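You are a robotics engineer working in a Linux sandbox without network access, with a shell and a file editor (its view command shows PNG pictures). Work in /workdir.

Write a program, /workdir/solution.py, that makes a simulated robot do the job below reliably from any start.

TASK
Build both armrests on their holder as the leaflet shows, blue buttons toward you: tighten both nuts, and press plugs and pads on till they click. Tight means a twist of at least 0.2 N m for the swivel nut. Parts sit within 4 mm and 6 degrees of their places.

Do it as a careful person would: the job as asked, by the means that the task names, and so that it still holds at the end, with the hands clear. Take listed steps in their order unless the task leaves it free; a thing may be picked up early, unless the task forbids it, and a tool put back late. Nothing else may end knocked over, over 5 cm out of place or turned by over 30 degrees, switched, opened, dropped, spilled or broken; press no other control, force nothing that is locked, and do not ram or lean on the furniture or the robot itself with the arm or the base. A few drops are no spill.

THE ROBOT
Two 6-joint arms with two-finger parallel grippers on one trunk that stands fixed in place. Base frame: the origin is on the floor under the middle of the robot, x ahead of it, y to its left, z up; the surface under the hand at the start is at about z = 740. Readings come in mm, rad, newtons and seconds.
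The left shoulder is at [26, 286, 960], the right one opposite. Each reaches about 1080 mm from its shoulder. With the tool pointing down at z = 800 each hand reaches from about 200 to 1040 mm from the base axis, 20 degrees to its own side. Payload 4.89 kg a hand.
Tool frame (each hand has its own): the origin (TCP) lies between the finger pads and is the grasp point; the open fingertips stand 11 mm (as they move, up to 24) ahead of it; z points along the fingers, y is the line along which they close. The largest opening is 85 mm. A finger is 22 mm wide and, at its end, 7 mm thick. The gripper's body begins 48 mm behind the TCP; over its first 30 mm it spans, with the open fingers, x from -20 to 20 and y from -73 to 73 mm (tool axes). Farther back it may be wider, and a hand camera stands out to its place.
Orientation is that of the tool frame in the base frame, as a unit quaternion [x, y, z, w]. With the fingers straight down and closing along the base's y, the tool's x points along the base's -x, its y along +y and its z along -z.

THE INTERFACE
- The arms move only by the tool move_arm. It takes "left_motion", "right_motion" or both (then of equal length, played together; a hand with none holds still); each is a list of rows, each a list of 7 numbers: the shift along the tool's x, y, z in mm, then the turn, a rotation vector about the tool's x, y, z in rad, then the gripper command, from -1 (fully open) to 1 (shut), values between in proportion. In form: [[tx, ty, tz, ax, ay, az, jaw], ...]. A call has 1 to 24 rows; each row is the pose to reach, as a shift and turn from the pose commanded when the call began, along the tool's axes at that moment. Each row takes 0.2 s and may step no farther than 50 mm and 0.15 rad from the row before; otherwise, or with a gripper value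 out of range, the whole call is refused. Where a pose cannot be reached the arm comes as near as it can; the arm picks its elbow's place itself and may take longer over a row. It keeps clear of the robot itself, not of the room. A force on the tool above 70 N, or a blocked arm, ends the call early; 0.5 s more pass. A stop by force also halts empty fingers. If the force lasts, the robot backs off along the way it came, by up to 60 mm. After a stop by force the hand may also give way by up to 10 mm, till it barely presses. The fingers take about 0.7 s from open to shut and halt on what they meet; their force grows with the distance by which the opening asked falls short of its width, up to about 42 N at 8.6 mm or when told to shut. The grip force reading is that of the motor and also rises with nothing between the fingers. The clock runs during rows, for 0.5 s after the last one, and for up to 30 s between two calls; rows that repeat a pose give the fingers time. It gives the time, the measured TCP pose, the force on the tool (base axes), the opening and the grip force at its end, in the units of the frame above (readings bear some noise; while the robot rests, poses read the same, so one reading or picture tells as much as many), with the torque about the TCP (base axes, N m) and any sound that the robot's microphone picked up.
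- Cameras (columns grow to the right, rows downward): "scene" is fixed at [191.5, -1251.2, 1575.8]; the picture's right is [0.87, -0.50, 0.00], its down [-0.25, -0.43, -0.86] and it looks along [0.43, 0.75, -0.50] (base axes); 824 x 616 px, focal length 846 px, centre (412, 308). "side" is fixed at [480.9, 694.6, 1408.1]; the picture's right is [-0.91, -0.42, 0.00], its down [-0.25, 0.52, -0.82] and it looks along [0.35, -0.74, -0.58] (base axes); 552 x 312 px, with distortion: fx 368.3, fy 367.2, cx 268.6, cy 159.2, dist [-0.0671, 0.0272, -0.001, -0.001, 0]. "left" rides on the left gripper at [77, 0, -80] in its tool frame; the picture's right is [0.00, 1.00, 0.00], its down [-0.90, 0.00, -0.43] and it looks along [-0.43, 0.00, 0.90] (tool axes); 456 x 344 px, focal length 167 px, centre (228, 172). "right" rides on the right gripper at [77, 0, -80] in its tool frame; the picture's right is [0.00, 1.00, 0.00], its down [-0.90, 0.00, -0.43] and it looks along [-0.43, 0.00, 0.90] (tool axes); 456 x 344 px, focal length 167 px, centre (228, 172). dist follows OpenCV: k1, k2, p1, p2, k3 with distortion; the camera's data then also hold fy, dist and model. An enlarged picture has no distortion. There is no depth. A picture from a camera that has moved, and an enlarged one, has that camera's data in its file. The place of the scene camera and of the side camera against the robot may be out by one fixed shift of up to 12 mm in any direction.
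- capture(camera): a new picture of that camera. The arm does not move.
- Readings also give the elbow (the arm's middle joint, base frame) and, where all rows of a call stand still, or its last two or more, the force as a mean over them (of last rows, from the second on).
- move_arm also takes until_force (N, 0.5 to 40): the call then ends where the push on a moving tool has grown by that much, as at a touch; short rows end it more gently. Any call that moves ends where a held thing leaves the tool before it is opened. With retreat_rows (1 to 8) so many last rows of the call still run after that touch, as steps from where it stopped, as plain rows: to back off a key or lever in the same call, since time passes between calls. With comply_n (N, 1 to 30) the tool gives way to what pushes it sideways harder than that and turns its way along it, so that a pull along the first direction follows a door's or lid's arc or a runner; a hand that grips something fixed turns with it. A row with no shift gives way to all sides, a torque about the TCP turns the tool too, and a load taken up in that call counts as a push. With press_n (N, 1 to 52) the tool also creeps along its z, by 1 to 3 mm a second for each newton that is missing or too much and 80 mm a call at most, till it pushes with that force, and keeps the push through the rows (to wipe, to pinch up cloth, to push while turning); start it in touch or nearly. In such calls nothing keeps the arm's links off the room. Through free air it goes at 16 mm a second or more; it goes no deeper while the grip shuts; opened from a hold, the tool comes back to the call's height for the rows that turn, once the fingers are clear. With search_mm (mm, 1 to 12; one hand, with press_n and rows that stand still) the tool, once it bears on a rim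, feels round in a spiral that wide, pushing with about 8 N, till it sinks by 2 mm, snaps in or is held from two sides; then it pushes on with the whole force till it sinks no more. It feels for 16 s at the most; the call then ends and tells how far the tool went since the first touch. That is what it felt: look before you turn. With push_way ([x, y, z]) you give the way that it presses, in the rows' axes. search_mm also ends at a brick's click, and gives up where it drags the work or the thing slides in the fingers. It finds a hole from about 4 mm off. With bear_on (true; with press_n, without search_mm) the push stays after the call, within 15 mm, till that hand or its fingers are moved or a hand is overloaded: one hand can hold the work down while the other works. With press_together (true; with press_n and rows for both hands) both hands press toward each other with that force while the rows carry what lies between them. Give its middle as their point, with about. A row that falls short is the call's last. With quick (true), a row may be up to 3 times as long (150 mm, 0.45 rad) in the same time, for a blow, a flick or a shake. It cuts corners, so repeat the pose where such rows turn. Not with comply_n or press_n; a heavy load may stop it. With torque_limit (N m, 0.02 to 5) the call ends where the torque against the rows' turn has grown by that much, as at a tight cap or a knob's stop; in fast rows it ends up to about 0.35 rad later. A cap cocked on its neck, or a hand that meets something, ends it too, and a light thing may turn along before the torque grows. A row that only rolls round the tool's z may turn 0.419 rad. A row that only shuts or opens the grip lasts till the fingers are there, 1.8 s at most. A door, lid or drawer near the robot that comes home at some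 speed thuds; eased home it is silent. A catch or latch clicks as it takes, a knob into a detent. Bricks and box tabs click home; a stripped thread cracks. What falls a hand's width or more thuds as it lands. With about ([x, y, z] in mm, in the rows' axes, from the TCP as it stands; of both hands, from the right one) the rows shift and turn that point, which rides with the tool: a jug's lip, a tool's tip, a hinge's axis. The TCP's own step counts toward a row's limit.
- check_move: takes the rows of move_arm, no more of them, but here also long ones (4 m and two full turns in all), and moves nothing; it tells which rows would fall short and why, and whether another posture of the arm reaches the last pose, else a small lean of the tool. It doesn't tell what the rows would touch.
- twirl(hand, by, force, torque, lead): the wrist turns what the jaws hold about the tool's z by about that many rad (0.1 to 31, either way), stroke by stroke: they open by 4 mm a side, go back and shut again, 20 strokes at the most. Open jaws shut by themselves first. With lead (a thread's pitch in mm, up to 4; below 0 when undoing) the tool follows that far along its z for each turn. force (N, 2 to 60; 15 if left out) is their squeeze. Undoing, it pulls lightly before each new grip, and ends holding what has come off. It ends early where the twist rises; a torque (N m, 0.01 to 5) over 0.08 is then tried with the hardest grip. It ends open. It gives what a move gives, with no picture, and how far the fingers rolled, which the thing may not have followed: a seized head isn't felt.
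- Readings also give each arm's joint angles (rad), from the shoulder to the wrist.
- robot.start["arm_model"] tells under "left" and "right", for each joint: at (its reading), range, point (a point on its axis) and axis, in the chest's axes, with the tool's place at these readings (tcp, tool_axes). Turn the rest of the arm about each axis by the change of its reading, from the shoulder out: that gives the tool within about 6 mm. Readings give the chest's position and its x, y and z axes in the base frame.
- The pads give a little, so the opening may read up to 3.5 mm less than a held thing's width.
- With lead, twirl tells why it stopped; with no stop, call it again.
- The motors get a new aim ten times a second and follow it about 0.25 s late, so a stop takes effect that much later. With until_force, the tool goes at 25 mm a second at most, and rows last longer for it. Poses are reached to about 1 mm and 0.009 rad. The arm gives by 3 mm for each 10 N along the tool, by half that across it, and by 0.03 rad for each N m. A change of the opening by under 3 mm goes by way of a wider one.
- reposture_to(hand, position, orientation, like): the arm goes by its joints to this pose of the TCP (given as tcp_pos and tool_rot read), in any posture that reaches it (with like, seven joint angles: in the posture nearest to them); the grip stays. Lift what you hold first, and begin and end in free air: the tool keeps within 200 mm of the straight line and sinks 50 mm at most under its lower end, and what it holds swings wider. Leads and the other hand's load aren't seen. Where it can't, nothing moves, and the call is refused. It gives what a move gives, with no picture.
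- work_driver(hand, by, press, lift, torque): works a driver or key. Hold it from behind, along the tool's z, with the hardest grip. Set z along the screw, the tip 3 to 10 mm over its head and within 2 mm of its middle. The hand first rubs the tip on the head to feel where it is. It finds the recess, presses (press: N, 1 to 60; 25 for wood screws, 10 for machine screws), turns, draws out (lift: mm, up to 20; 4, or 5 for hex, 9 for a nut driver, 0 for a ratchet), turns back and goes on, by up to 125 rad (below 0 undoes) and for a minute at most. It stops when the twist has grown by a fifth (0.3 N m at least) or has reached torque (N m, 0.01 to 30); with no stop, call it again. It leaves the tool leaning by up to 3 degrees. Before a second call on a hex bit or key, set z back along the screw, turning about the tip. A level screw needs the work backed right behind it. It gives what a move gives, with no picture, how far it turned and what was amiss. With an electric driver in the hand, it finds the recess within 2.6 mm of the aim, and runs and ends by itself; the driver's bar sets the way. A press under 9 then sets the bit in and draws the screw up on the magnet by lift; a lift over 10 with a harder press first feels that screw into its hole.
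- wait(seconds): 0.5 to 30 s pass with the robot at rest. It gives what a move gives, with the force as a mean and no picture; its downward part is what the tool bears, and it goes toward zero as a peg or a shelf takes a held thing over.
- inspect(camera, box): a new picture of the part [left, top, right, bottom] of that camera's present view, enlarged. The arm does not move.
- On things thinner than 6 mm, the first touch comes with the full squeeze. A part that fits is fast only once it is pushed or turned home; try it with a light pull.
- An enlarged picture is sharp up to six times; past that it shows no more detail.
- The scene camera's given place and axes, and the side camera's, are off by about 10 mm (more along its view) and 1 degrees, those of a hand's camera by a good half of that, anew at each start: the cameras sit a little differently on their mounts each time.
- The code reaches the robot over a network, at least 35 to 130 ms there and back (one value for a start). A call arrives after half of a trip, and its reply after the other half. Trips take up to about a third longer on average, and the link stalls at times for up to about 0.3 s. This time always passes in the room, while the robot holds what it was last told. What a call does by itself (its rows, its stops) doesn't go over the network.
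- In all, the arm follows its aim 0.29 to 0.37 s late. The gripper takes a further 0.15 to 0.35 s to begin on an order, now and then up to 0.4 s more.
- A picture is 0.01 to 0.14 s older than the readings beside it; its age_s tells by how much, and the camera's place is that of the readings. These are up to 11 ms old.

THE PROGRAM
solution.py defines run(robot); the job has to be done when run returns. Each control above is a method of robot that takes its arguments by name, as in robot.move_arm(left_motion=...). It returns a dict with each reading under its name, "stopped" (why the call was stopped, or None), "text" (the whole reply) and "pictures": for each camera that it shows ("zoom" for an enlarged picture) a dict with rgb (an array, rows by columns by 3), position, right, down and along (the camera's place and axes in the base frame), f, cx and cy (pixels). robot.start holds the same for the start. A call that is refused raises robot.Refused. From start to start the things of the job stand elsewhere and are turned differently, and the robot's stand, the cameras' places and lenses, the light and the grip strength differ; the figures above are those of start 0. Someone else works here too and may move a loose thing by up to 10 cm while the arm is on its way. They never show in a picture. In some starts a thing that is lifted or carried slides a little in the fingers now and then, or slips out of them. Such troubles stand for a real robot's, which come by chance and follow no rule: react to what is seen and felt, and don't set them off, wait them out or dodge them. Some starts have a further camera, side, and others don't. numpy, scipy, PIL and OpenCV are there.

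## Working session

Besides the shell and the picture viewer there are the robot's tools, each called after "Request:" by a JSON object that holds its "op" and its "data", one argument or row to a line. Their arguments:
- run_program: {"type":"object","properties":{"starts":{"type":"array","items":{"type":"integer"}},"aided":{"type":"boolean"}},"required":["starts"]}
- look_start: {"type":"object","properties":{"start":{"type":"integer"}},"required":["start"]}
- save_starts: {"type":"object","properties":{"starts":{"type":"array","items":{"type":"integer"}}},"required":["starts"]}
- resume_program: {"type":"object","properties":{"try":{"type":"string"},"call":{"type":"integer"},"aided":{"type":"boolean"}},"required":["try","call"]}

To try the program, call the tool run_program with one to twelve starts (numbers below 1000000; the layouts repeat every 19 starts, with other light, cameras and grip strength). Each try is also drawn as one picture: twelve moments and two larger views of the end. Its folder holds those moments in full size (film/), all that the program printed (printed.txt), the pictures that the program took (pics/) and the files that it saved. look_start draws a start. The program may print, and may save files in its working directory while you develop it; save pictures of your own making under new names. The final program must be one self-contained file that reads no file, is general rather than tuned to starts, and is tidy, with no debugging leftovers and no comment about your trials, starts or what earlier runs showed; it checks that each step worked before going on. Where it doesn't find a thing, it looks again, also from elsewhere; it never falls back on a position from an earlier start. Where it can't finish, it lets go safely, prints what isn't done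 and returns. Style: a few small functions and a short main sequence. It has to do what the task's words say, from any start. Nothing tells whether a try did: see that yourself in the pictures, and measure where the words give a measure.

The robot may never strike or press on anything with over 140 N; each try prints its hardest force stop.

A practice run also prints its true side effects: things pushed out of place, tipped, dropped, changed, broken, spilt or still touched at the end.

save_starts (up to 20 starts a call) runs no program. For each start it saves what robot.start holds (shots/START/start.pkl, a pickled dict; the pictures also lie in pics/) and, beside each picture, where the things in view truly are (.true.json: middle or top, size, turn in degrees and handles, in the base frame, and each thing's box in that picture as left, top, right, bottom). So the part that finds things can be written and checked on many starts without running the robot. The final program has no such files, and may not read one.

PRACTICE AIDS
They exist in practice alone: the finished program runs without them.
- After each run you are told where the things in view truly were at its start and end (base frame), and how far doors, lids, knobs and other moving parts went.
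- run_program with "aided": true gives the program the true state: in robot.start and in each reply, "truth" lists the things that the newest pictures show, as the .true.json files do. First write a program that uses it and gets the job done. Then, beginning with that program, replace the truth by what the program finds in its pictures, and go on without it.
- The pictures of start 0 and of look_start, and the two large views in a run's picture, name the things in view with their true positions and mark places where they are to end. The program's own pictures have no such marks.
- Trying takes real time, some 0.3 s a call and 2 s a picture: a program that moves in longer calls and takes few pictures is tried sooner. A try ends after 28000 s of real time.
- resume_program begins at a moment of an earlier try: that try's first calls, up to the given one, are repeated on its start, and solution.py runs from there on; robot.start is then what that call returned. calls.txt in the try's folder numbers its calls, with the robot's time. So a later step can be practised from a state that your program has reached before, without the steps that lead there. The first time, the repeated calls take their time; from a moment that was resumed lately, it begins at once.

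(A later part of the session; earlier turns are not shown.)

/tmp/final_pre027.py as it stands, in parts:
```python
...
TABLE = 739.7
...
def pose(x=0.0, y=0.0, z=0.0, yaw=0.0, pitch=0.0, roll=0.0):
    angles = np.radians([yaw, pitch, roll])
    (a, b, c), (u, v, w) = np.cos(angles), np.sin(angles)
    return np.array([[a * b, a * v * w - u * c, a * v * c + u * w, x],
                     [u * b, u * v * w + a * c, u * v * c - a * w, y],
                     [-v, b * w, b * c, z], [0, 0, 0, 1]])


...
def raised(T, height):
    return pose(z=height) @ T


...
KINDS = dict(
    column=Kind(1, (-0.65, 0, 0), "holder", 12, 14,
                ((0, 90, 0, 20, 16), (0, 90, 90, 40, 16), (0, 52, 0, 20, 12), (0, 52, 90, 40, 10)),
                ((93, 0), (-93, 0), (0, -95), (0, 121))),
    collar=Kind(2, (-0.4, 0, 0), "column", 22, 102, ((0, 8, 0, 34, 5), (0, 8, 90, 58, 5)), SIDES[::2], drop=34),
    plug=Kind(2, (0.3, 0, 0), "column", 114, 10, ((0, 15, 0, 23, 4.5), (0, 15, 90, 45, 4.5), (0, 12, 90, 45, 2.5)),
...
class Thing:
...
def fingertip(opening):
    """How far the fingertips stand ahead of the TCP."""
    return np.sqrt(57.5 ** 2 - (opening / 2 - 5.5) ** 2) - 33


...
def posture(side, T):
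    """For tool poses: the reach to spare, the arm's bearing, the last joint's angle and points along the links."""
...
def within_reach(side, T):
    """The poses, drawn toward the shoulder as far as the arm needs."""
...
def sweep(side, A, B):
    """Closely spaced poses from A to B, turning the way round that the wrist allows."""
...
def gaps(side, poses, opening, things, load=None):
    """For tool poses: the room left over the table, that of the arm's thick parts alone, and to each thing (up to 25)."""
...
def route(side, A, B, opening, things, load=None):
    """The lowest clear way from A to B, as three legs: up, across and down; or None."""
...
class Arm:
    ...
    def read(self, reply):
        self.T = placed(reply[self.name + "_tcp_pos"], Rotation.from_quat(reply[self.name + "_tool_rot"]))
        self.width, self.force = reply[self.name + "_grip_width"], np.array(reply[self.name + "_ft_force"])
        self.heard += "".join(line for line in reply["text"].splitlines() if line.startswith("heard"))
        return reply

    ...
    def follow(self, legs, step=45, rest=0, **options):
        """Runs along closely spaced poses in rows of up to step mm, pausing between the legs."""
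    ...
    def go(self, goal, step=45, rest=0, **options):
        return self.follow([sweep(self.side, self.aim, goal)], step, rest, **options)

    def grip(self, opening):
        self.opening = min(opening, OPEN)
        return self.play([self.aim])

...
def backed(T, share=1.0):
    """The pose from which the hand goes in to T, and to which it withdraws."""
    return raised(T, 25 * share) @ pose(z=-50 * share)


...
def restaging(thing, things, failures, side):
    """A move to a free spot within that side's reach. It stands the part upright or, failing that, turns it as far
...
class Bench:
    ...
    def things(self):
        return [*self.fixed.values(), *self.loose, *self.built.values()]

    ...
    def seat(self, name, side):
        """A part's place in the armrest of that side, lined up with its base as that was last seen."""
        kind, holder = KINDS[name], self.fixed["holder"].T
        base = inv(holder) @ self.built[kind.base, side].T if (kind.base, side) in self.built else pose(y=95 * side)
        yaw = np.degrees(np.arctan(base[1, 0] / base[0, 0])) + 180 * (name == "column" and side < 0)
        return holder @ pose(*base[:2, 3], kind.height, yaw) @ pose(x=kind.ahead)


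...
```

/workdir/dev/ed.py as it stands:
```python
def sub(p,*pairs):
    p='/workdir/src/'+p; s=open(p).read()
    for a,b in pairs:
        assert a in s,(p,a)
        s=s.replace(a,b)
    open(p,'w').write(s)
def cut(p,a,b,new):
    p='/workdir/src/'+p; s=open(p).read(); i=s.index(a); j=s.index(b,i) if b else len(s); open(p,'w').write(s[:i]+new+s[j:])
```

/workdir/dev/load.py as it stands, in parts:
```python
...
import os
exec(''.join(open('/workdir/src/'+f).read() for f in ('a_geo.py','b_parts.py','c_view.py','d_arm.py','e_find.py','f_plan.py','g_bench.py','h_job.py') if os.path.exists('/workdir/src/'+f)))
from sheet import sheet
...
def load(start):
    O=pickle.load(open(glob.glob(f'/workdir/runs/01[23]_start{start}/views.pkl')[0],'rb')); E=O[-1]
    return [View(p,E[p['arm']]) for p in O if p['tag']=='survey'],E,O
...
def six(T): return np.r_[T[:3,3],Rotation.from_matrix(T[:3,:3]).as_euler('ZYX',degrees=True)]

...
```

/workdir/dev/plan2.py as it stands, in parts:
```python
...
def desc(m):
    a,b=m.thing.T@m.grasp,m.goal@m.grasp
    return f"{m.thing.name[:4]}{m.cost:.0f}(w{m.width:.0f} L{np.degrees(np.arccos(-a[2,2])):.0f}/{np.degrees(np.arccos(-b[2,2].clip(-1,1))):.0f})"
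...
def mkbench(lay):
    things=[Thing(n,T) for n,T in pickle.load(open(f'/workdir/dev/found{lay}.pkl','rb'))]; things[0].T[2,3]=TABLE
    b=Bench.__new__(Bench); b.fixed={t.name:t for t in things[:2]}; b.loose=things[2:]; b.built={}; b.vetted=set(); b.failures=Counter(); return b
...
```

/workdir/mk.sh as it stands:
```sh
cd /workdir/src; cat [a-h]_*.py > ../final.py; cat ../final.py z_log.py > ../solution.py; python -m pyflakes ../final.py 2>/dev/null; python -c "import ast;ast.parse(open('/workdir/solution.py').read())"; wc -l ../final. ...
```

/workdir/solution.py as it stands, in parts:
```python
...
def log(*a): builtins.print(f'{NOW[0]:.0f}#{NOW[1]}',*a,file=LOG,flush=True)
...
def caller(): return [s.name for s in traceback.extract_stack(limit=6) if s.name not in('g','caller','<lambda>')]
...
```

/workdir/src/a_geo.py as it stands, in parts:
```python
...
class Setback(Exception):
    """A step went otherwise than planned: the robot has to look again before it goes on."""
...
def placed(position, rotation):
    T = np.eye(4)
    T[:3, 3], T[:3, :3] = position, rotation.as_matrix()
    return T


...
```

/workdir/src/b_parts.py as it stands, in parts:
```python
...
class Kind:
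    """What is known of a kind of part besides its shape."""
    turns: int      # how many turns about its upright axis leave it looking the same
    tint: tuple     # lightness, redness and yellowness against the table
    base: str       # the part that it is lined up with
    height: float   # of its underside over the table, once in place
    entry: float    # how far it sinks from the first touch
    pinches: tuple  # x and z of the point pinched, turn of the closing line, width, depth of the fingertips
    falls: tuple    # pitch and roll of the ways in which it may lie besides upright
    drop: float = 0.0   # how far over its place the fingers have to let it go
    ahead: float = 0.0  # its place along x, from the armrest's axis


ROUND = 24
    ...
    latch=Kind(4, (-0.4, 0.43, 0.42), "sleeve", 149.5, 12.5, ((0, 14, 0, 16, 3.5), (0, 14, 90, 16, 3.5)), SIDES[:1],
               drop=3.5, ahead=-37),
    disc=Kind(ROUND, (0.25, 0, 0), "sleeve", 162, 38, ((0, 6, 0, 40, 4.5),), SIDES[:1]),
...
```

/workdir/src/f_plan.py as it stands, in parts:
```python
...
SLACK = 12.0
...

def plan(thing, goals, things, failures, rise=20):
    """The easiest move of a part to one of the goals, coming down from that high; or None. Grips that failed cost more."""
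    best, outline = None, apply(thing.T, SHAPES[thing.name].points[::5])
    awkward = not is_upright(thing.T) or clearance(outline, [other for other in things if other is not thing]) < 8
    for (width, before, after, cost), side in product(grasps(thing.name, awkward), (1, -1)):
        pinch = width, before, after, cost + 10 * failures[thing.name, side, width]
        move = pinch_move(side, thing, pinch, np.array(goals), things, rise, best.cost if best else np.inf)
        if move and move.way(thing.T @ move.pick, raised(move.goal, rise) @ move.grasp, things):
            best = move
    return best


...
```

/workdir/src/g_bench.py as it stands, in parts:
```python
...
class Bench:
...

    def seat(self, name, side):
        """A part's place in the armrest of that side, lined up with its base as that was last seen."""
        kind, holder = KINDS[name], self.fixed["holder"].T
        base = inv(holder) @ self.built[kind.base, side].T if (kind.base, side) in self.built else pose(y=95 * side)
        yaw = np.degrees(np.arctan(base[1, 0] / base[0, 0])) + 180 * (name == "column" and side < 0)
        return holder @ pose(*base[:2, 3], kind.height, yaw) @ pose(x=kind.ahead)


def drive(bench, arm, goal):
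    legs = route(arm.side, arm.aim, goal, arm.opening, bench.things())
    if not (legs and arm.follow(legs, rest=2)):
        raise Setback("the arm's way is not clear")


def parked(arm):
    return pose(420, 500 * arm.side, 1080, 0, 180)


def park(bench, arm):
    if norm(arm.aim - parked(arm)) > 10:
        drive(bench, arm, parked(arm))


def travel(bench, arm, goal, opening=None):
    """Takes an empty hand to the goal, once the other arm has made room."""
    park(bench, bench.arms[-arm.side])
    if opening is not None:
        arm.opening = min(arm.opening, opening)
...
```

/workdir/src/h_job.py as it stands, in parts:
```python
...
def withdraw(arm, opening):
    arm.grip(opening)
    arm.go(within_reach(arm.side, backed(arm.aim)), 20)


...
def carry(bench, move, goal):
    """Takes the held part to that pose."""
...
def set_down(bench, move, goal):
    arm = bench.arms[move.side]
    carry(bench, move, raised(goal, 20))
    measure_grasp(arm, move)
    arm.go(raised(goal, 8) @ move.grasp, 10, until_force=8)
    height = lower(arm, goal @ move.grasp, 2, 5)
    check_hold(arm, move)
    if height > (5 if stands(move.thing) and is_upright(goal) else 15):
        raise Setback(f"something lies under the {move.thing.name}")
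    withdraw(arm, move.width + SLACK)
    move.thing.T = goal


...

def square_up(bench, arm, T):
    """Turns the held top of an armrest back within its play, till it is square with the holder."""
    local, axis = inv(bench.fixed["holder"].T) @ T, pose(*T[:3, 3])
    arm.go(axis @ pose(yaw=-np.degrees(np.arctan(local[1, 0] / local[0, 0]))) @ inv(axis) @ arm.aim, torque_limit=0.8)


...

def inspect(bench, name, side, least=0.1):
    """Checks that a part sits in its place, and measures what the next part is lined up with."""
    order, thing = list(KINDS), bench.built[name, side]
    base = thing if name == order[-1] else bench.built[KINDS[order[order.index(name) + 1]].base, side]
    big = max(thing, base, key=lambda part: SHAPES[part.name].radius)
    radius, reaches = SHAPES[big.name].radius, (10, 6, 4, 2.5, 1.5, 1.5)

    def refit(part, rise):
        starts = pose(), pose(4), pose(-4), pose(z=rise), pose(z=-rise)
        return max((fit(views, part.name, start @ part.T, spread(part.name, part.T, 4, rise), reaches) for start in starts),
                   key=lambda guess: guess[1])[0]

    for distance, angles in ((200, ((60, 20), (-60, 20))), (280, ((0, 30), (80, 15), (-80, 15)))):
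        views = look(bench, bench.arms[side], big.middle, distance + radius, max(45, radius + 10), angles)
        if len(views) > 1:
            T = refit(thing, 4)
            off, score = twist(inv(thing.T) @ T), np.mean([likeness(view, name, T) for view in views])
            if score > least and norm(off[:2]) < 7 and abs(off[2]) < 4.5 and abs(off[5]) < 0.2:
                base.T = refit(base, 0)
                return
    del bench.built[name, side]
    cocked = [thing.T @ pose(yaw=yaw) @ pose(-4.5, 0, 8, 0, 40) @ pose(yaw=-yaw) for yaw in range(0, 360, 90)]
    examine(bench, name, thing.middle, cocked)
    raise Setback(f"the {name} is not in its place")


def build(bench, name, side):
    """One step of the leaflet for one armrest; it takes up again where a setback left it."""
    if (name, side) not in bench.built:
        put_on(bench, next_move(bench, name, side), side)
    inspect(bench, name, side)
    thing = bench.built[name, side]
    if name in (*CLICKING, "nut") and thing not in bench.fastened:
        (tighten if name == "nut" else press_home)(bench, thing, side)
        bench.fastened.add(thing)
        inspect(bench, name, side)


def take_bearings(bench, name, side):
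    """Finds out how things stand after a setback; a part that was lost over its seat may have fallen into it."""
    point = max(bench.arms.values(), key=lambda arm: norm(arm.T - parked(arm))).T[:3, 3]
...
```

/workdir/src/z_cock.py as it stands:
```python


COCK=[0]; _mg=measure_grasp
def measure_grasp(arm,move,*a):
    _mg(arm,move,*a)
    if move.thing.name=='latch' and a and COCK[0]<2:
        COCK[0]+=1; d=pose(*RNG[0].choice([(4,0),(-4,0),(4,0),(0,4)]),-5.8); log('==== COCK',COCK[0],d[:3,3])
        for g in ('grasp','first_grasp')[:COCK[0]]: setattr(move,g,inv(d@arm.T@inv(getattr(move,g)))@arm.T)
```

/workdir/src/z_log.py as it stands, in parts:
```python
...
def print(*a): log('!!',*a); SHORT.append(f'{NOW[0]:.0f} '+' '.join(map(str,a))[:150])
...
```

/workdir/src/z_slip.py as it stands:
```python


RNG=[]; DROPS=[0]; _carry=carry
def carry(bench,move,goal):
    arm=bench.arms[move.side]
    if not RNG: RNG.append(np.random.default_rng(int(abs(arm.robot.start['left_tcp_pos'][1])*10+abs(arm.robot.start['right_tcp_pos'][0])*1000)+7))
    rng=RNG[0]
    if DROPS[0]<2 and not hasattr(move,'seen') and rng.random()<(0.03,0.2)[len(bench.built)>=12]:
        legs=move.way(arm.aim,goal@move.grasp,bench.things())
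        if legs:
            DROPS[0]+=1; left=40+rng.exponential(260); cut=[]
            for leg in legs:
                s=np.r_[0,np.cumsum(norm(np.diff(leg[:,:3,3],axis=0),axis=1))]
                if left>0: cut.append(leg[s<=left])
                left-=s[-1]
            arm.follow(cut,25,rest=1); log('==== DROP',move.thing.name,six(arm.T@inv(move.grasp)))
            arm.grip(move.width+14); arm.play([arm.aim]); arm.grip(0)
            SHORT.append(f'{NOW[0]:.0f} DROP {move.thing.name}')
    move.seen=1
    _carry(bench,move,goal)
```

```bash
cd /workdir; export OMP_NUM_THREADS=1 OPENBLAS_NUM_THREADS=1; grep -n "restage pad" runs/026_start307/log.txt | cut -c1-200; cat > dev/r307.py <<'E'
__name__='x'
exec(open('/workdir/dev/plan2.py').read())
b=mkbench(3); O=pickle.load(open('runs/026_start307/views.pkl','rb'))
print(six(b.fixed['holder'].T),six(b.fixed['leaflet'].T))
b.loose=[Thing('pad',pose(701.1,225.7,TABLE,30)),Thing('pad',pose(676.1,425.7,TABLE,0))]
for n in list(KINDS)[:9]:
    for s in(-1,1):
        if (n,s)!=('nut',1): b.built[n,s]=Thing(n,b.seat(n,s))
nut=Thing('nut',pose(874.1,305,752.5,2.9,0,90)); b.loose.append(nut)
m=restaging(nut,b.things(),Counter(),1); print(desc(m)); B=backed(nut.T@m.pick); print(six(B),posture(1,B)[:3])
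names=['table','thick']+[t.name for t in b.things()]
for i in (179,183,187):
    A=O[i]['tool']; print(O[i]['arm'],six(A),posture(1,A)[:3],O[i]['width'],bool(route(1,A,B,37.5,b.things())))
    for nm,low in(('A',A),('B',B)):
      for rise in (25,55,100,160,240,330):
        leg=sweep(1,low,within_reach(1,raised(low,rise))); room=gaps(1,leg,37.5,b.things())
        bad=~(room >= np.minimum(room[:, :1], 4) - 0.5).all(1)
        if bad.any(): print('  ',nm,rise,[names[k] for k in np.flatnonzero(bad)],room.min()); break
    for rise in (0,25,55,100,160):
        room=gaps(1,sweep(1,A,raised(B,rise)),37.5,b.things()); print('   across',rise,names[room.min(1).argmin()],room.min(),room[:,-1].min())
print(bool(route(1,pose(420,500,1080,0,180),B,37.5,b.things())))
E
python dev/r307.py
```

```text
12:176#81 restage pad arm-1 cost 28 w58 L10/10 from [938.  -35.7 739.7  95.3   0.    0. ] to [701.1 225.7 739.7  30.    0.    0. ]
30:259#122 restage pad arm1 cost 6 w58 L0/0 from [929.9 180.4 739.7   2.9   0.    0. ] to [676.1 425.7 739.7   0.    0.    0. ]
[849.6 -10.3 739.7   0.    0.    0. ] [1060.8   -3.3  739.7    1.1    0.     0. ]
nut32(w26 L30/60)
[876.6 256.5 836.3 -87.1  30.  180. ] (np.float64(49.70412906531351), np.float64(-10.210981281728428), np.float64(-105.0529818335853))
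left [ 833.7  344.3  985.   109.4   20.1 -179.9] (np.float64(136.08129285448797), np.float64(10.578888096540812), np.float64(80.68158355850036)) 38.1 True
   B 25 ['plate'] 3.2572606092095384
   across 0 sleeve 5.018587140994175 5.018587140994175
   across 25 plate 3.2572606092095704 3.2572606092095704
   across 55 plate 3.376676641119296 3.376676641119296
   across 100 holder 25.0 25.0
   across 160 holder 25.0 25.0
left [ 667.4  236.7 1127.2  170.6  -10.  -180. ] (np.float64(111.85057553123477), np.float64(-4.8992204671743655), np.float64(4.475025706609925)) 38.1 True
   B 25 ['plate'] 3.2572606092095384
   across 0 sleeve 4.057392060175321 5.018587140994146
   across 25 plate 2.7810097852154207 3.2572606092095384
   across 55 plate 3.3766766411192677 3.3766766411192677
   across 100 holder 25.0 25.0
   across 160 holder 25.0 25.0
right [ 659.1   30.5 1127.  -150.4   -9.9 -180. ] (np.float64(67.62035141382319), np.float64(-19.647352658802586), np.float64(-48.777261799608084)) 41.8 True
   B 25 ['plate'] 3.2572606092095384
   across 0 plate -18.57833633999024 5.018587140994146
   across 25 plate -10.887679130639231 3.2572606092095384
   across 55 plate 1.6964771655338176 3.3766766411192677
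   across 100 holder 25.0 25.0
   across 160 holder 25.0 25.0
True
```

```bash
cd /workdir; cp -r src /tmp/src026; cat > /tmp/e.py <<'E'
exec(open('dev/ed.py').read())
sub('b_parts.py',
("""    ahead: float = 0.0  # its place along x, from the armrest's axis
""","""    ahead: float = 0.0  # its place along x, from the armrest's axis
    play: float = 4.5   # how far over or under its place it may be seen, and half as far again to the side
"""),
("drop=3.5, ahead=-37),","drop=3.5, ahead=-37, play=2.7),"))
sub('f_plan.py',("def plan(thing, goals, things, failures, rise=20):","def plan(thing, goals, things, failures, rise=30):"))
sub('g_bench.py',
('''def drive(bench, arm, goal):
    legs = route(arm.side, arm.aim, goal, arm.opening, bench.things())
    if not (legs and arm.follow(legs, rest=2)):
        raise Setback("the arm's way is not clear")


def parked(arm):
    return pose(420, 500 * arm.side, 1080, 0, 180)
''','''def parked(arm):
    return pose(420, 500 * arm.side, 1080, 0, 180)


def drive(bench, arm, goal):
    """Moves an empty hand clear of all things, by way of its parking place if need be."""
    for stops in ((arm.aim, goal), (arm.aim, parked(arm), goal)):
        ways = [route(arm.side, A, B, arm.opening, bench.things()) for A, B in zip(stops, stops[1:])]
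        if all(ways):
            break
    if not (all(ways) and arm.follow(sum(ways, []), rest=2)):
        raise Setback("the arm's way is not clear")
'''))
sub('h_job.py',
("    carry(bench, move, raised(goal, 20))\n","    carry(bench, move, raised(goal, 30))\n"),
('''def square_up(bench, arm, T):
    """Turns the held top of an armrest back within its play, till it is square with the holder."""
    local, axis = inv(bench.fixed["holder"].T) @ T, pose(*T[:3, 3])
    arm.go(axis @ pose(yaw=-np.degrees(np.arctan(local[1, 0] / local[0, 0]))) @ inv(axis) @ arm.aim, torque_limit=0.8)
''','''def square_up(bench, arm, T):
    """Turns the held top of an armrest back within its play, till it is square with the holder."""
    axis = pose(*T[:3, 3])
    arm.go(axis @ pose(yaw=-bench.askew(T)) @ inv(axis) @ arm.aim, torque_limit=0.8)
'''),
('''def inspect(bench, name, side, least=0.1):''','''def straighten(bench, pad, side):
    arm, top = bench.arms[side], pad.middle + [0, 0, fingertip(58) - 8]
    goal = placed(top, Rotation.from_matrix((bench.seat("pad", side) @ pose(pitch=180))[:3, :3]))
    travel(bench, arm, raised(goal, 45), 58 + SLACK)
    if arm.go(goal, 3, until_force=8) and arm.grip(0):
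        square_up(bench, arm, pad.T)
        pad.T = pad.T @ pose(yaw=-bench.askew(pad.T))
    withdraw(arm, 58 + SLACK)


def inspect(bench, name, side, least=0.1):'''),
("norm(off[:2]) < 7 and abs(off[2]) < 4.5 and","max(norm(off[:2]) / 1.5, abs(off[2])) < KINDS[name].play and"),
('''        bench.fastened.add(thing)
        inspect(bench, name, side)
''','''        bench.fastened.add(thing)
        inspect(bench, name, side)
    if name == "pad" and abs(bench.askew(thing.T)) > 3.5:
        straighten(bench, thing, side)
        inspect(bench, name, side)
'''))
sub('g_bench.py',
('''    def seat(self, name, side):
        """A part's place in the armrest of that side, lined up with its base as that was last seen."""
        kind, holder = KINDS[name], self.fixed["holder"].T
        base = inv(holder) @ self.built[kind.base, side].T if (kind.base, side) in self.built else pose(y=95 * side)
        yaw = np.degrees(np.arctan(base[1, 0] / base[0, 0])) + 180 * (name == "column" and side < 0)
        return holder @ pose(*base[:2, 3], kind.height, yaw) @ pose(x=kind.ahead)
''','''    def askew(self, T):
        """By how many degrees a part at T is out of square with the holder."""
        local = inv(self.fixed["holder"].T) @ T
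        return np.degrees(np.arctan(local[1, 0] / local[0, 0]))

    def seat(self, name, side):
        """A part's place in the armrest of that side, lined up with its base as that was last seen."""
        kind, holder = KINDS[name], self.fixed["holder"].T
        base = self.built[kind.base, side].T if (kind.base, side) in self.built else holder @ pose(y=95 * side)
        yaw = self.askew(base) + 180 * (name == "column" and side < 0)
        return holder @ pose(*(inv(holder) @ base)[:2, 3], kind.height, yaw) @ pose(x=kind.ahead)
'''))
E
python /tmp/e.py; sed -n 1,75p src/a_geo.py; cat runs/026_start*/log.txt | grep "seen .* pad" | awk '{print $(NF-1)}' | tr -d ']' | awk '{y=$1; while(y>90)y-=180; while(y<-90)y+=180; printf "%.1f ", y}'; grep -h "cal right" runs/02[36]*/log.txt | awk -F'[][]' '{print $2}' | awk '{printf "%s,%s,%s | ", $1,$2,$4}'
```

```text
"""Builds two armrests on their holder. Lengths are in mm, angles in degrees, poses are 4 x 4 matrices."""
import re
from collections import Counter
from contextlib import contextmanager, suppress
from dataclasses import dataclass
from functools import lru_cache
from itertools import product

import cv2
import numpy as np
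from numpy.linalg import inv, norm
from scipy.ndimage import maximum_filter
from scipy.spatial.transform import Rotation

TABLE = 739.7


class Setback(Exception):
    """A step went otherwise than planned: the robot has to look again before it goes on."""


TROUBLES = Setback, ValueError, cv2.error  # the last two come of a picture in which there is nothing to fit


# ---------------------------------------------------------------- geometry

def pose(x=0.0, y=0.0, z=0.0, yaw=0.0, pitch=0.0, roll=0.0):
    angles = np.radians([yaw, pitch, roll])
    (a, b, c), (u, v, w) = np.cos(angles), np.sin(angles)
    return np.array([[a * b, a * v * w - u * c, a * v * c + u * w, x],
                     [u * b, u * v * w + a * c, u * v * c - a * w, y],
                     [-v, b * w, b * c, z], [0, 0, 0, 1]])


def apply(T, points):
    return np.asarray(points) @ T[:3, :3].T + T[:3, 3]


def raised(T, height):
    return pose(z=height) @ T


def unit(v):
    return v / (norm(v, axis=-1, keepdims=True) + 1e-9)


def twist(T):
    """Shift and rotation vector of a pose."""
    return np.r_[T[:3, 3], Rotation.from_matrix(T[:3, :3]).as_rotvec()]


def placed(position, rotation):
    T = np.eye(4)
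    T[:3, 3], T[:3, :3] = position, rotation.as_matrix()
    return T


def between(A, B, share):
    step = share * twist(inv(A) @ B)
    return A @ placed(step[:3], Rotation.from_rotvec(step[3:]))


def ring(z, length, width=None, radius=None, x=0.0, y=0.0):
    """The 28 corners of a level rounded rectangle or circle."""
    width = width or length
    radius = radius or width / 2
    angle = np.radians(np.repeat([0, 90, 180, 270], 7) + np.tile(np.linspace(0.5, 89.5, 7), 4))
    c, s = np.cos(angle), np.sin(angle)
    return np.c_[x + np.sign(c) * (length / 2 - radius) + radius * c,
                 y + np.sign(s) * (width / 2 - radius) + radius * s, np.full(28, z)]


def block(bottom, top, length, width=None, radius=None, x=0.0, y=0.0, bevel=0.0):
    width = width or length
    radius = radius or width / 2
180.0 180.0 -0.7 -0.7 -0.6 -0.6 -0.4 -0.4 -0.7 -0.7 -7.2 -7.2 -7.5 -7.5 -7.5 -1.2 -1.2 -0.3 -0.3 -0.1 -0.1 -0.7 -0.7 -0.7 -0.7 -0.2 -0.2 -0.6 -0.6 -0.4 -0.4 -0.8 -0.8 -6.2 -6.2 -5.3 -5.3 -5.3 -2.3 -2.3 -2.4 -2.4 -2.4 -2.4 -2.4 -3.4 -3.4 -3.4 -1.8 -1.8 -2.6 -2.6 -2.6 -2.5 -2.5 -3.2 -3.2 -3.2 -2.8 -2.8 -1.7 -1.7 -1.7 -5.5 -5.5 -5.5 -5.5 -5.4 -5.4 -0.9 -0.9 849.7,-10.7,0.2 | 749.6,-10.4,-0.4 | 800.2,-60.3,0.1 | 749.8,-10.3,-0.1 | 749.9,39.7,0.2 | 749.8,-59.7,0.2 | 749.8,-110.9,0. | 849.6,-59.9,0.1 | 799.4,-10.9,0.2 | 799.8,39.4,0.2 | 750.1,-60.3,0. | 749.1,-160.6,0.1 | 749.2,-160.6,0.2 | 800.5,-160.2,-0.2 | 850.3,-10.2,0. | 799.9,-60.6,-0.1 | 750.3,-10.3,0.1 | 750.1,-59.7,-0.4 | 749.1,-110.4,0.3 | 849.7,-60.3,0. | 799.4,-10.4,-0. | 749.9,-60.6,0.1 | 
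```

```bash
cd /workdir; export OMP_NUM_THREADS=1 OPENBLAS_NUM_THREADS=1; cat > /tmp/e.py <<'E'
exec(open('dev/ed.py').read())
cut('h_job.py','def straighten(','def inspect(','''def straighten(bench, pad, side):
    """Grips a pad that is already on, to square it up."""
    arm, goal = bench.arms[side], bench.seat("pad", side) @ pose(z=7 + fingertip(58), pitch=180)
    travel(bench, arm, raised(goal, 40), 58 + SLACK)
    if arm.go(goal, 3, until_force=8) and arm.grip(0):
        square_up(bench, arm, pad.T)
    withdraw(arm, 58 + SLACK)


''')
E
python /tmp/e.py; grep -n -A14 "^def straighten" src/h_job.py; cat > src/z_sq.py <<'E'


_sq=square_up
def square_up(bench,arm,T):
    if 'straighten' in caller(): log('==== STRAIGHTEN'); _sq(bench,arm,T)
E
bash mk.sh; cat src/z_slip.py src/z_cock.py src/z_sq.py >> solution.py; python - <<'E'
import pickle
print([(l,pickle.load(open(f'dev/found{l}.pkl','rb'))[0][1][:2,3].round().tolist()) for l in range(19)])
E
(timeout 500 python dev/plan2.py 0 1 2 3 4 5 6 7 8 9 > /tmp/pa.txt 2>&1 & timeout 500 python dev/plan2.py 10 11 12 13 14 15 16 17 18 > /tmp/pb.txt 2>&1; wait); cat /tmp/pa.txt /tmp/pb.txt | cut -c1-260
```

```text
317:def straighten(bench, pad, side):
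318-    """Grips a pad that is already on, to square it up."""
319-    arm, goal = bench.arms[side], bench.seat("pad", side) @ pose(z=7 + fingertip(58), pitch=180)
320-    travel(bench, arm, raised(goal, 40), 58 + SLACK)
321-    if arm.go(goal, 3, until_force=8) and arm.grip(0):
322-        square_up(bench, arm, pad.T)
323-    withdraw(arm, 58 + SLACK)
324-
325-
326-def inspect(bench, name, side, least=0.1):
327-    """Checks that a part sits in its place, and measures what the next part is lined up with."""
328-    order, thing = list(KINDS), bench.built[name, side]
329-    base = thing if name == order[-1] else bench.built[KINDS[order[order.index(name) + 1]].base, side]
330-    big = max(thing, base, key=lambda part: SHAPES[part.name].radius)
331-    radius, reaches = SHAPES[big.name].radius, (10, 6, 4, 2.5, 1.5, 1.5)
1505 ../final.py
[(0, [800.0, -160.0]), (1, [800.0, -10.0]), (2, [750.0, -161.0]), (3, [850.0, -10.0]), (4, [750.0, -10.0]), (5, [801.0, -60.0]), (6, [749.0, -10.0]), (7, [750.0, 40.0]), (8, [750.0, -60.0]), (9, [750.0, -110.0]), (10, [750.0, 40.0]), (11, [850.0, -60.0]), (12, [850.0, -10.0]), (13, [800.0, -11.0]), (14, [800.0, 40.0]), (15, [800.0, -60.0]), (16, [800.0, -61.0]), (17, [750.0, -60.0]), (18, [750.0, -160.0])]
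0  >plat5(w48 L0/0)[ 725. -552.] >plat18(w10 L0/0)[572.  72.] >pad5(w58 L0/0)[824. 151.] >pad5(w58 L0/0)[ 601. -175.] slee19(w8 L0/0) xdis xpla 52s
1  >plat5(w48 L0/0)[ 698. -477.] >pad11(w58 L0/0)[ 875. -249.] >pad16(w58 L5/5)[601. 151.] xlat 49s
2  >pad11(w58 L0/0)[ 550. -101.] >pad9(w58 L0/0)[624. 149.] xcol >plat24(w48 L20/20)[796.  98.] xpad 50s
3  >latc11(w16 L0/0)[703. 203.] >pad31(w58 L40/40)[675. 425.] >pad6(w58 L0/0)[ 650. -100.] >slee15(w46 L30/30)[ 690. -485.] 20s
4  >pad5(w58 L0/0)[550. 351.] xcol xcol >pad5(w58 L0/0)[ 551. -124.] >disc16(w40 L20/20)[ 860. -390.] xdis xpad 17s
5  >latc14(w16 L20/20)[ 780. -321.] >latc28(w16 L20/20)[704. 204.] >plat14(w48 L0/0)[673. 423.] >spac7(w22 L5/5)[746. 246.] >nut15(w26 L0/0)[ 625. -151.] >pad12(w58 L0/0)[ 602. -424.] xcol xlat >spac16(w22 L10/10)[ 846. -329.] xnut 44s
6  >latc17(w16 L5/5)[ 553. -147.] >spac6(w22 L0/0)[570. -80.] >pad14(w58 L20/20)[ 550. -449.] coll21(w58 L10/10) xplu xplu >disc16(w40 L20/20)[ 859. -391.] pad21(w58 L0/0) xpad 25s
7  >nut5(w26 L0/0)[775. 349.] >pad15(w58 L20/20)[ 850. -400.] >spac19(w22 L20/20)[846. 320.] 23s
8  >disc6(w40 L0/0)[560. -67.] >spac6(w22 L0/0)[ 546. -181.] >spac6(w22 L0/0)[570.  -6.] >nut5(w26 L0/0)[ 676. -326.] xcol >pad11(w58 L0/0)[ 552. -375.] xplu >slee12(w46 L20/20)[ 842. -535.] >pad7(w58 L5/5)[574. 325.] xdis xspa 27s
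9  >plat5(w48 L0/0)[824. 248.] >spac7(w22 L0/0)[571.  -4.] >nut6(w26 L0/0)[700. 149.] >pad6(w58 L0/0)[ 576. -524.] xcol >pad20(w58 L0/0)[551. 126.] xplu xspa 30s
10  >latc18(w16 L0/0)[554.  78.] >plat9(w48 L0/0)[798. 348.] >pad5(w58 L0/0)[ 551. -399.] >pad5(w58 L0/0)[551. 476.] xcol plug20(w23 L30/30) xlat xlat 23s
11  >latc14(w16 L0/0)[ 779. -322.] >spac6(w22 L0/0)[ 671. -180.] >pad27(w58 L40/40)[650. 300.] >pad18(w58 L30/30)[ 926. -299.] >slee22(w46 L30/30)[ 841. -460.] >slee37(w8 L60/60)[989. 390.] 19s
12  >coll13(w34 L20/20)[652. -48.] >latc16(w16 L5/5)[654. 104.] >plat8(w48 L0/0)[674. 273.] >pad22(w58 L20/20)[ 676. -349.] >slee19(w46 L30/30)[ 615. -485.] >spac19(w22 L20/20)[ 845. -404.] 20s
13  >plat14(w48 L0/0)[622. 196.] >spac7(w22 L5/5)[ 647. -231.] >spac16(w22 L0/0)[621. -82.] >nut5(w26 L0/0)[599. 122.] >pad5(w58 L0/0)[ 604. -451.] xcol >pad5(w58 L0/0)[824. 275.] slee18(w8 L0/0) 30s
14  >plat5(w48 L0/0)[ 771. -351.] >spac19(w22 L0/0)[620.  -3.] >pad11(w58 L0/0)[678. 477.] >slee19(w46 L40/40)[ 588. -433.] 16s
15  >colu12(w20 L20/20)[ 863. -531.] >latc6(w16 L0/0)[ 630. -223.] >latc13(w16 L20/20)[702. 253.] >spac7(w22 L5/5)[595. -56.] >slee24(w8 L20/20)[912. 390.] disc21(w40 L20/20) 25s
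16  >colu17(w20 L30/30)[ 695. -541.] >colu13(w20 L20/20)[569. 184.] >plat21(w10 L0/0)[548. -78.] >spac7(w22 L0/0)[595. -30.] >pad13(w58 L5/5)[925. 375.] 33s
17  >latc16(w16 L5/5)[ 603. -271.] >latc5(w16 L0/0)[554.   4.] >spac11(w22 L0/0)[496. -79.] >pad5(w58 L0/0)[ 725. -325.] >pad8(w58 L0/0)[677. 251.] xcol xplu >slee24(w8 L20/20)[866. 389.] xlat xspa 36s
18  >colu29(w40 L30/30)[ 788. -631.] >latc6(w16 L0/0)[ 554. -199.] >spac6(w22 L0/0)[ 547. -257.] >nut7(w26 L5/5)[672.  98.] >pad20(w58 L10/10)[ 756. -600.] xcol >pad5(w58 L0/0)[550.  -2.] xplu xlat 36s
```

Request:
{"op": "run_program", "data": {
  "starts": [303,317,304,315,307,318],
  "aided": true
}}

```text
start 303: the program ran to its end; ended at 2200 s after 843 calls; force stops 0; side effects: none; picture: runs/027_start303/film.png
truly, at the start (base frame, mm): armrest column middle [994.0, 156.0, 796.0], turned 96.0 degrees; guide collar middle [469.0, -34.0, 748.0], turned -71.0 degrees; armrest sleeve middle [876.0, 314.0, 821.0], turned -29.0 degrees; swivel latch middle [864.0, -247.0, 753.0], turned 153.0 degrees; swivel disc middle [698.0, 234.0, 744.0], turned 120.0 degrees; swivel plate middle [794.0, 129.0, 749.0], turned -113.0 degrees; brass spacer middle [569.0, 239.0, 744.0], turned -43.0 degrees; armrest column middle [1095.0, -453.0, 796.0], turned 168.0 degrees; guide collar middle [657.0, -562.0, 748.0], turned 49.0 degrees; armrest sleeve middle [949.0, -546.0, 821.0], turned -84.0 degrees; swivel latch middle [521.0, -425.0, 753.0], turned 47.0 degrees; swivel disc middle [598.0, -306.0, 744.0], turned -153.0 degrees; swivel plate middle [839.0, -427.0, 749.0], turned -93.0 degrees; brass spacer middle [662.0, -231.0, 744.0], turned -157.0 degrees; glide plug middle [631.0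, 202.0, 750.0], turned 5.0 degrees; swivel nut middle [893.0, -40.0, 747.0], turned 131.0 degrees
truly, at the end (base frame, mm): armrest column middle [751.0, -91.0, 808.0], turned 88.0 degrees; guide collar middle [752.0, -64.0, 770.0], turned -92.0 degrees; armrest sleeve middle [751.0, -65.0, 859.0], turned -90.0 degrees; swivel latch middle [714.0, -65.0, 903.0], turned 89.0 degrees; swivel disc middle [752.0, -65.0, 906.0], turned 99.0 degrees; swivel plate middle [751.0, -65.0, 919.0], turned -90.0 degrees; brass spacer middle [751.0, -65.0, 924.0], turned -65.0 degrees; armrest column middle [749.0, -228.0, 808.0], turned -92.0 degrees; guide collar middle [749.0, -255.0, 770.0], turned 88.0 degrees; armrest sleeve middle [748.0, -255.0, 859.0], turned -88.0 degrees; swivel disc middle [748.0, -255.0, 906.0], turned -163.0 degrees; swivel plate middle [748.0, -255.0, 919.0], turned -90.0 degrees; brass spacer middle [748.0, -255.0, 924.0], turned -129.0 degrees; glide plug middle [752.0, -65.0, 866.0], turned 88.0 degrees; armrest pad middle [751.0, -65.0, 936.0], turned -90.0 degrees; glide plug middle [748.0, -255.0, 866.0], turned -90.0 degrees
584 DROP plug
592 the plug is not in the fingers.
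918 the latch is not in its place.
1363 DROP nut
1372 the nut is not in the fingers.

start 317: the program ran to its end; ended at 1847 s after 736 calls; force stops 0; side effects: none; picture: runs/027_start317/film.png
truly, at the start (base frame, mm): armrest column middle [853.0, 316.0, 796.0], turned -42.0 degrees; guide collar middle [662.0, -15.0, 748.0], turned 135.0 degrees; armrest sleeve middle [989.0, 349.0, 821.0], turned 174.0 degrees; swivel latch middle [673.0, 361.0, 753.0], turned -143.0 degrees; swivel disc middle [889.0, 500.0, 744.0], turned -33.0 degrees; swivel plate middle [925.0, 29.0, 749.0], turned -38.0 degrees; brass spacer middle [737.0, -71.0, 744.0], turned 180.0 degrees; armrest column middle [1080.0, -350.0, 796.0], turned -123.0 degrees; guide collar middle [812.0, -444.0, 748.0], turned 67.0 degrees; armrest sleeve middle [810.0, -363.0, 821.0], turned 93.0 degrees; swivel latch middle [714.0, -180.0, 753.0], turned -99.0 degrees; swivel disc middle [540.0, -161.0, 744.0], turned -84.0 degrees; swivel plate middle [874.0, -283.0, 749.0], turned -88.0 degrees; brass spacer middle [925.0, -124.0, 744.0], turned -93.0 degrees; glide plug middle [733.0, 309.0, 750.0], turned -101.0 degrees; swivel nut middle [718.0, 115.0, 747.0], turned -7.0 degrees
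truly, at the end (base frame, mm): armrest column middle [801.0, 58.0, 808.0], turned 88.0 degrees; guide collar middle [802.0, 85.0, 770.0], turned 86.0 degrees; armrest sleeve middle [802.0, 85.0, 859.0], turned -89.0 degrees; swivel latch middle [765.0, 84.0, 903.0], turned 179.0 degrees; swivel disc middle [802.0, 85.0, 906.0], turned -63.0 degrees; swivel plate middle [802.0, 85.0, 919.0], turned -90.0 degrees; brass spacer middle [802.0, 85.0, 924.0], turned -143.0 degrees; armrest column middle [799.0, -78.0, 808.0], turned -92.0 degrees; guide collar middle [799.0, -105.0, 770.0], turned 87.0 degrees; armrest sleeve middle [798.0, -105.0, 859.0], turned -90.0 degrees; swivel latch middle [761.0, -105.0, 903.0], turned 179.0 degrees; swivel disc middle [799.0, -105.0, 906.0], turned -74.0 degrees; swivel plate middle [798.0, -105.0, 919.0], turned -90.0 degrees; brass spacer middle [798.0, -105.0, 924.0], turned -162.0 degrees; glide plug middle [802.0, 85.0, 866.0], turned -91.0 degrees; swivel nut middle [802.0, 85.0, 935.0], turned -64.0 degrees
260 the pad is not in the fingers.
399 the collar is not in the fingers.
846 the latch is not in its place.
1167 DROP spacer
1172 the spacer is not in the fingers.

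start 304: the program ran to its end; ended at 2081 s after 806 calls; force stops 0; side effects: none; picture: runs/027_start304/film.png
truly, at the start (base frame, mm): armrest column middle [1041.0, 284.0, 796.0], turned 158.0 degrees; guide collar middle [864.0, 236.0, 748.0], turned 62.0 degrees; armrest sleeve middle [854.0, 348.0, 821.0], turned 2.0 degrees; swivel latch middle [719.0, 41.0, 753.0], turned 51.0 degrees; swivel disc middle [661.0, -25.0, 744.0], turned 126.0 degrees; swivel plate middle [948.0, 107.0, 749.0], turned -91.0 degrees; brass spacer middle [710.0, 232.0, 744.0], turned -167.0 degrees; armrest column middle [1006.0, -613.0, 796.0], turned 54.0 degrees; guide collar middle [745.0, -409.0, 748.0], turned 68.0 degrees; armrest sleeve middle [856.0, -696.0, 821.0], turned 54.0 degrees; swivel latch middle [929.0, -498.0, 753.0], turned 110.0 degrees; swivel disc middle [839.0, -464.0, 744.0], turned -144.0 degrees; swivel plate middle [895.0, -370.0, 749.0], turned 103.0 degrees; brass spacer middle [682.0, -309.0, 744.0], turned 3.0 degrees; glide plug middle [630.0, 202.0, 750.0], turned -161.0 degrees; swivel nut middle [772.0, 282.0, 747.0], turned -164.0 degrees
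truly, at the end (base frame, mm): armrest column middle [801.0, -92.0, 808.0], turned 88.0 degrees; guide collar middle [802.0, -66.0, 770.0], turned -92.0 degrees; armrest sleeve middle [801.0, -66.0, 859.0], turned -89.0 degrees; swivel latch middle [764.0, -66.0, 903.0], turned 1.0 degrees; swivel disc middle [801.0, -66.0, 906.0], turned 145.0 degrees; swivel plate middle [801.0, -66.0, 919.0], turned -90.0 degrees; brass spacer middle [801.0, -66.0, 924.0], turned 158.0 degrees; armrest column middle [799.0, -229.0, 808.0], turned -92.0 degrees; guide collar middle [798.0, -255.0, 770.0], turned 86.0 degrees; armrest sleeve middle [798.0, -255.0, 859.0], turned -91.0 degrees; swivel latch middle [761.0, -255.0, 903.0], turned 89.0 degrees; swivel disc middle [799.0, -256.0, 906.0], turned -151.0 degrees; swivel plate middle [798.0, -255.0, 919.0], turned 90.0 degrees; brass spacer middle [798.0, -256.0, 924.0], turned -20.0 degrees; glide plug middle [801.0, -66.0, 866.0], turned -91.0 degrees; swivel nut middle [801.0, -65.0, 935.0], turned 143.0 degrees
269 DROP column
279 the column is not in the fingers.
918 the latch is not in its place.
1110 the disc is not in the fingers.
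1219 DROP plate
1227 the plate is not in the fingers.

start 315: the program ran to its end; ended at 2421 s after 988 calls; force stops 0; side effects: none; picture: runs/027_start315/film.png
truly, at the start (base frame, mm): armrest column middle [829.0, 323.0, 796.0], turned 21.0 degrees; guide collar middle [999.0, 361.0, 748.0], turned 172.0 degrees; armrest sleeve middle [1139.0, 291.0, 821.0], turned 2.0 degrees; swivel latch middle [922.0, -126.0, 753.0], turned -21.0 degrees; swivel disc middle [643.0, 144.0, 744.0], turned -60.0 degrees; swivel plate middle [982.0, 241.0, 749.0], turned -83.0 degrees; brass spacer middle [761.0, 156.0, 744.0], turned -168.0 degrees; armrest column middle [937.0, -368.0, 796.0], turned -112.0 degrees; guide collar middle [573.0, -279.0, 748.0], turned -78.0 degrees; armrest sleeve middle [1033.0, -438.0, 821.0], turned 20.0 degrees; swivel latch middle [662.0, -112.0, 753.0], turned 105.0 degrees; swivel disc middle [653.0, -412.0, 744.0], turned 57.0 degrees; swivel plate middle [640.0, -492.0, 749.0], turned 84.0 degrees; brass spacer middle [766.0, -129.0, 744.0], turned 89.0 degrees; glide plug middle [928.0, 440.0, 750.0], turned 73.0 degrees; swivel nut middle [712.0, -35.0, 747.0], turned -81.0 degrees
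truly, at the end (base frame, mm): armrest column middle [851.0, 8.0, 808.0], turned 88.0 degrees; guide collar middle [851.0, 35.0, 770.0], turned 88.0 degrees; armrest sleeve middle [852.0, 34.0, 859.0], turned -89.0 degrees; swivel latch middle [812.0, -156.0, 903.0], turned 1.0 degrees; swivel disc middle [852.0, 34.0, 906.0], turned -91.0 degrees; swivel plate middle [851.0, 35.0, 919.0], turned -90.0 degrees; brass spacer middle [852.0, 34.0, 924.0], turned -143.0 degrees; armrest column middle [849.0, -128.0, 808.0], turned -92.0 degrees; guide collar middle [849.0, -155.0, 770.0], turned -93.0 degrees; armrest sleeve middle [848.0, -155.0, 859.0], turned -89.0 degrees; swivel latch middle [814.0, 34.0, 903.0], turned -179.0 degrees; swivel disc middle [848.0, -155.0, 906.0], turned 111.0 degrees; swivel plate middle [848.0, -155.0, 919.0], turned 90.0 degrees; brass spacer middle [849.0, -155.0, 924.0], turned -6.0 degrees; glide plug middle [852.0, 34.0, 866.0], turned -91.0 degrees; swivel nut middle [852.0, 34.0, 935.0], turned -80.0 degrees
562 DROP plug
570 the plug is not in the fingers.
795 the sleeve is not where it was.
942 the latch is not in the fingers.
1045 the latch is not in its place.
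1255 the disc is not in the fingers.
1468 DROP spacer
1474 the spacer is not in the fingers.
1645 the spacer is not in the fingers.
1719 the spacer is not in the fingers.

start 307: the program ran to its end; ended at 1670 s after 783 calls; force stops 0; side effects: none; picture: runs/027_start307/film.png
truly, at the start (base frame, mm): armrest column middle [1063.0, 382.0, 796.0], turned -153.0 degrees; guide collar middle [712.0, 34.0, 748.0], turned -43.0 degrees; armrest sleeve middle [901.0, 380.0, 821.0], turned 138.0 degrees; swivel latch middle [791.0, 129.0, 753.0], turned -69.0 degrees; swivel disc middle [584.0, 311.0, 744.0], turned -99.0 degrees; swivel plate middle [953.0, 259.0, 749.0], turned -90.0 degrees; brass spacer middle [576.0, 181.0, 744.0], turned 71.0 degrees; armrest column middle [777.0, -197.0, 796.0], turned -17.0 degrees; guide collar middle [608.0, -398.0, 748.0], turned -141.0 degrees; armrest sleeve middle [1069.0, -417.0, 821.0], turned 81.0 degrees; swivel latch middle [761.0, -351.0, 753.0], turned -63.0 degrees; swivel disc middle [826.0, -417.0, 744.0], turned 114.0 degrees; swivel plate middle [922.0, -289.0, 749.0], turned -93.0 degrees; brass spacer middle [576.0, -223.0, 744.0], turned -91.0 degrees; glide plug middle [805.0, 415.0, 750.0], turned -3.0 degrees; swivel nut middle [914.0, 512.0, 747.0], turned 97.0 degrees
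truly, at the end (base frame, mm): armrest column middle [851.0, 58.0, 808.0], turned 90.0 degrees; guide collar middle [850.0, 84.0, 770.0], turned -91.0 degrees; armrest sleeve middle [851.0, 84.0, 859.0], turned -90.0 degrees; swivel latch middle [815.0, 84.0, 903.0], turned 0.0 degrees; swivel disc middle [851.0, 84.0, 906.0], turned -119.0 degrees; swivel plate middle [730.0, 378.0, 766.0], turned -12.0 degrees; brass spacer middle [576.0, 181.0, 744.0], turned 71.0 degrees; armrest column middle [850.0, -78.0, 808.0], turned -90.0 degrees; guide collar middle [850.0, -104.0, 770.0], turned -89.0 degrees; armrest sleeve middle [850.0, -105.0, 859.0], turned -90.0 degrees; swivel disc middle [851.0, -105.0, 906.0], turned 121.0 degrees; swivel plate middle [850.0, -105.0, 919.0], turned -91.0 degrees; brass spacer middle [576.0, -223.0, 744.0], turned -91.0 degrees; glide plug middle [851.0, 84.0, 865.0], turned -90.0 degrees; swivel nut middle [914.0, 512.0, 747.0], turned 97.0 degrees; armrest pad middle [651.0, -100.0, 756.0], turned -120.0 degrees
1110 the plate is not in the fingers.
1223 the plate is not in the fingers.
1313 something lies under the plate.
1399 something lies under the plate.
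1452 something lies under the plate.
1506 something lies under the plate.
1560 something lies under the plate.
1613 something lies under the plate.
1666 something lies under the plate.
1666 Stopped: the plate has failed too often. Not done: left plate, right spacer, left spacer, right nut, left nut, right pad, left pad

start 318: the program ran to its end; ended at 2079 s after 771 calls; force stops 0; side effects: none; picture: runs/027_start318/film.png
truly, at the start (base frame, mm): armrest column middle [861.0, 415.0, 796.0], turned 118.0 degrees; guide collar middle [600.0, 77.0, 748.0], turned -48.0 degrees; armrest sleeve middle [998.0, 432.0, 821.0], turned -64.0 degrees; swivel latch middle [747.0, -211.0, 753.0], turned 90.0 degrees; swivel disc middle [607.0, 350.0, 744.0], turned -134.0 degrees; swivel plate middle [905.0, 311.0, 749.0], turned 85.0 degrees; brass spacer middle [861.0, -1.0, 744.0], turned 121.0 degrees; armrest column middle [582.0, -294.0, 796.0], turned -10.0 degrees; guide collar middle [803.0, -120.0, 748.0], turned 147.0 degrees; armrest sleeve middle [1105.0, -336.0, 821.0], turned 97.0 degrees; swivel latch middle [889.0, -309.0, 753.0], turned -117.0 degrees; swivel disc middle [666.0, -144.0, 744.0], turned -48.0 degrees; swivel plate middle [916.0, -220.0, 749.0], turned -95.0 degrees; brass spacer middle [539.0, -95.0, 744.0], turned 28.0 degrees; glide plug middle [875.0, 124.0, 750.0], turned 40.0 degrees; swivel nut middle [570.0, 219.0, 747.0], turned 29.0 degrees
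truly, at the end (base frame, mm): armrest column middle [801.0, 108.0, 808.0], turned 88.0 degrees; guide collar middle [802.0, 135.0, 770.0], turned -92.0 degrees; armrest sleeve middle [802.0, 135.0, 859.0], turned -89.0 degrees; swivel latch middle [762.0, -56.0, 903.0], turned 92.0 degrees; swivel disc middle [801.0, 135.0, 906.0], turned -178.0 degrees; swivel plate middle [801.0, 135.0, 919.0], turned 90.0 degrees; armrest column middle [799.0, -29.0, 808.0], turned -92.0 degrees; guide collar middle [798.0, -55.0, 770.0], turned 87.0 degrees; armrest sleeve middle [799.0, -55.0, 859.0], turned -90.0 degrees; swivel latch middle [764.0, 135.0, 903.0], turned -89.0 degrees; swivel disc middle [799.0, -55.0, 906.0], turned -39.0 degrees; swivel plate middle [798.0, -55.0, 919.0], turned 90.0 degrees; brass spacer middle [798.0, -55.0, 924.0], turned 37.0 degrees; glide plug middle [802.0, 135.0, 866.0], turned 89.0 degrees; swivel nut middle [802.0, 135.0, 935.0], turned -31.0 degrees; armrest pad middle [801.0, 135.0, 935.0], turned -90.0 degrees
142 the plate is not in the fingers.
435 DROP collar
440 the collar is not in the fingers.
786 the latch is not in its place.
1048 the plate is not in the fingers.
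1189 the spacer is not in the fingers.
1599 the nut is not in the fingers.
```

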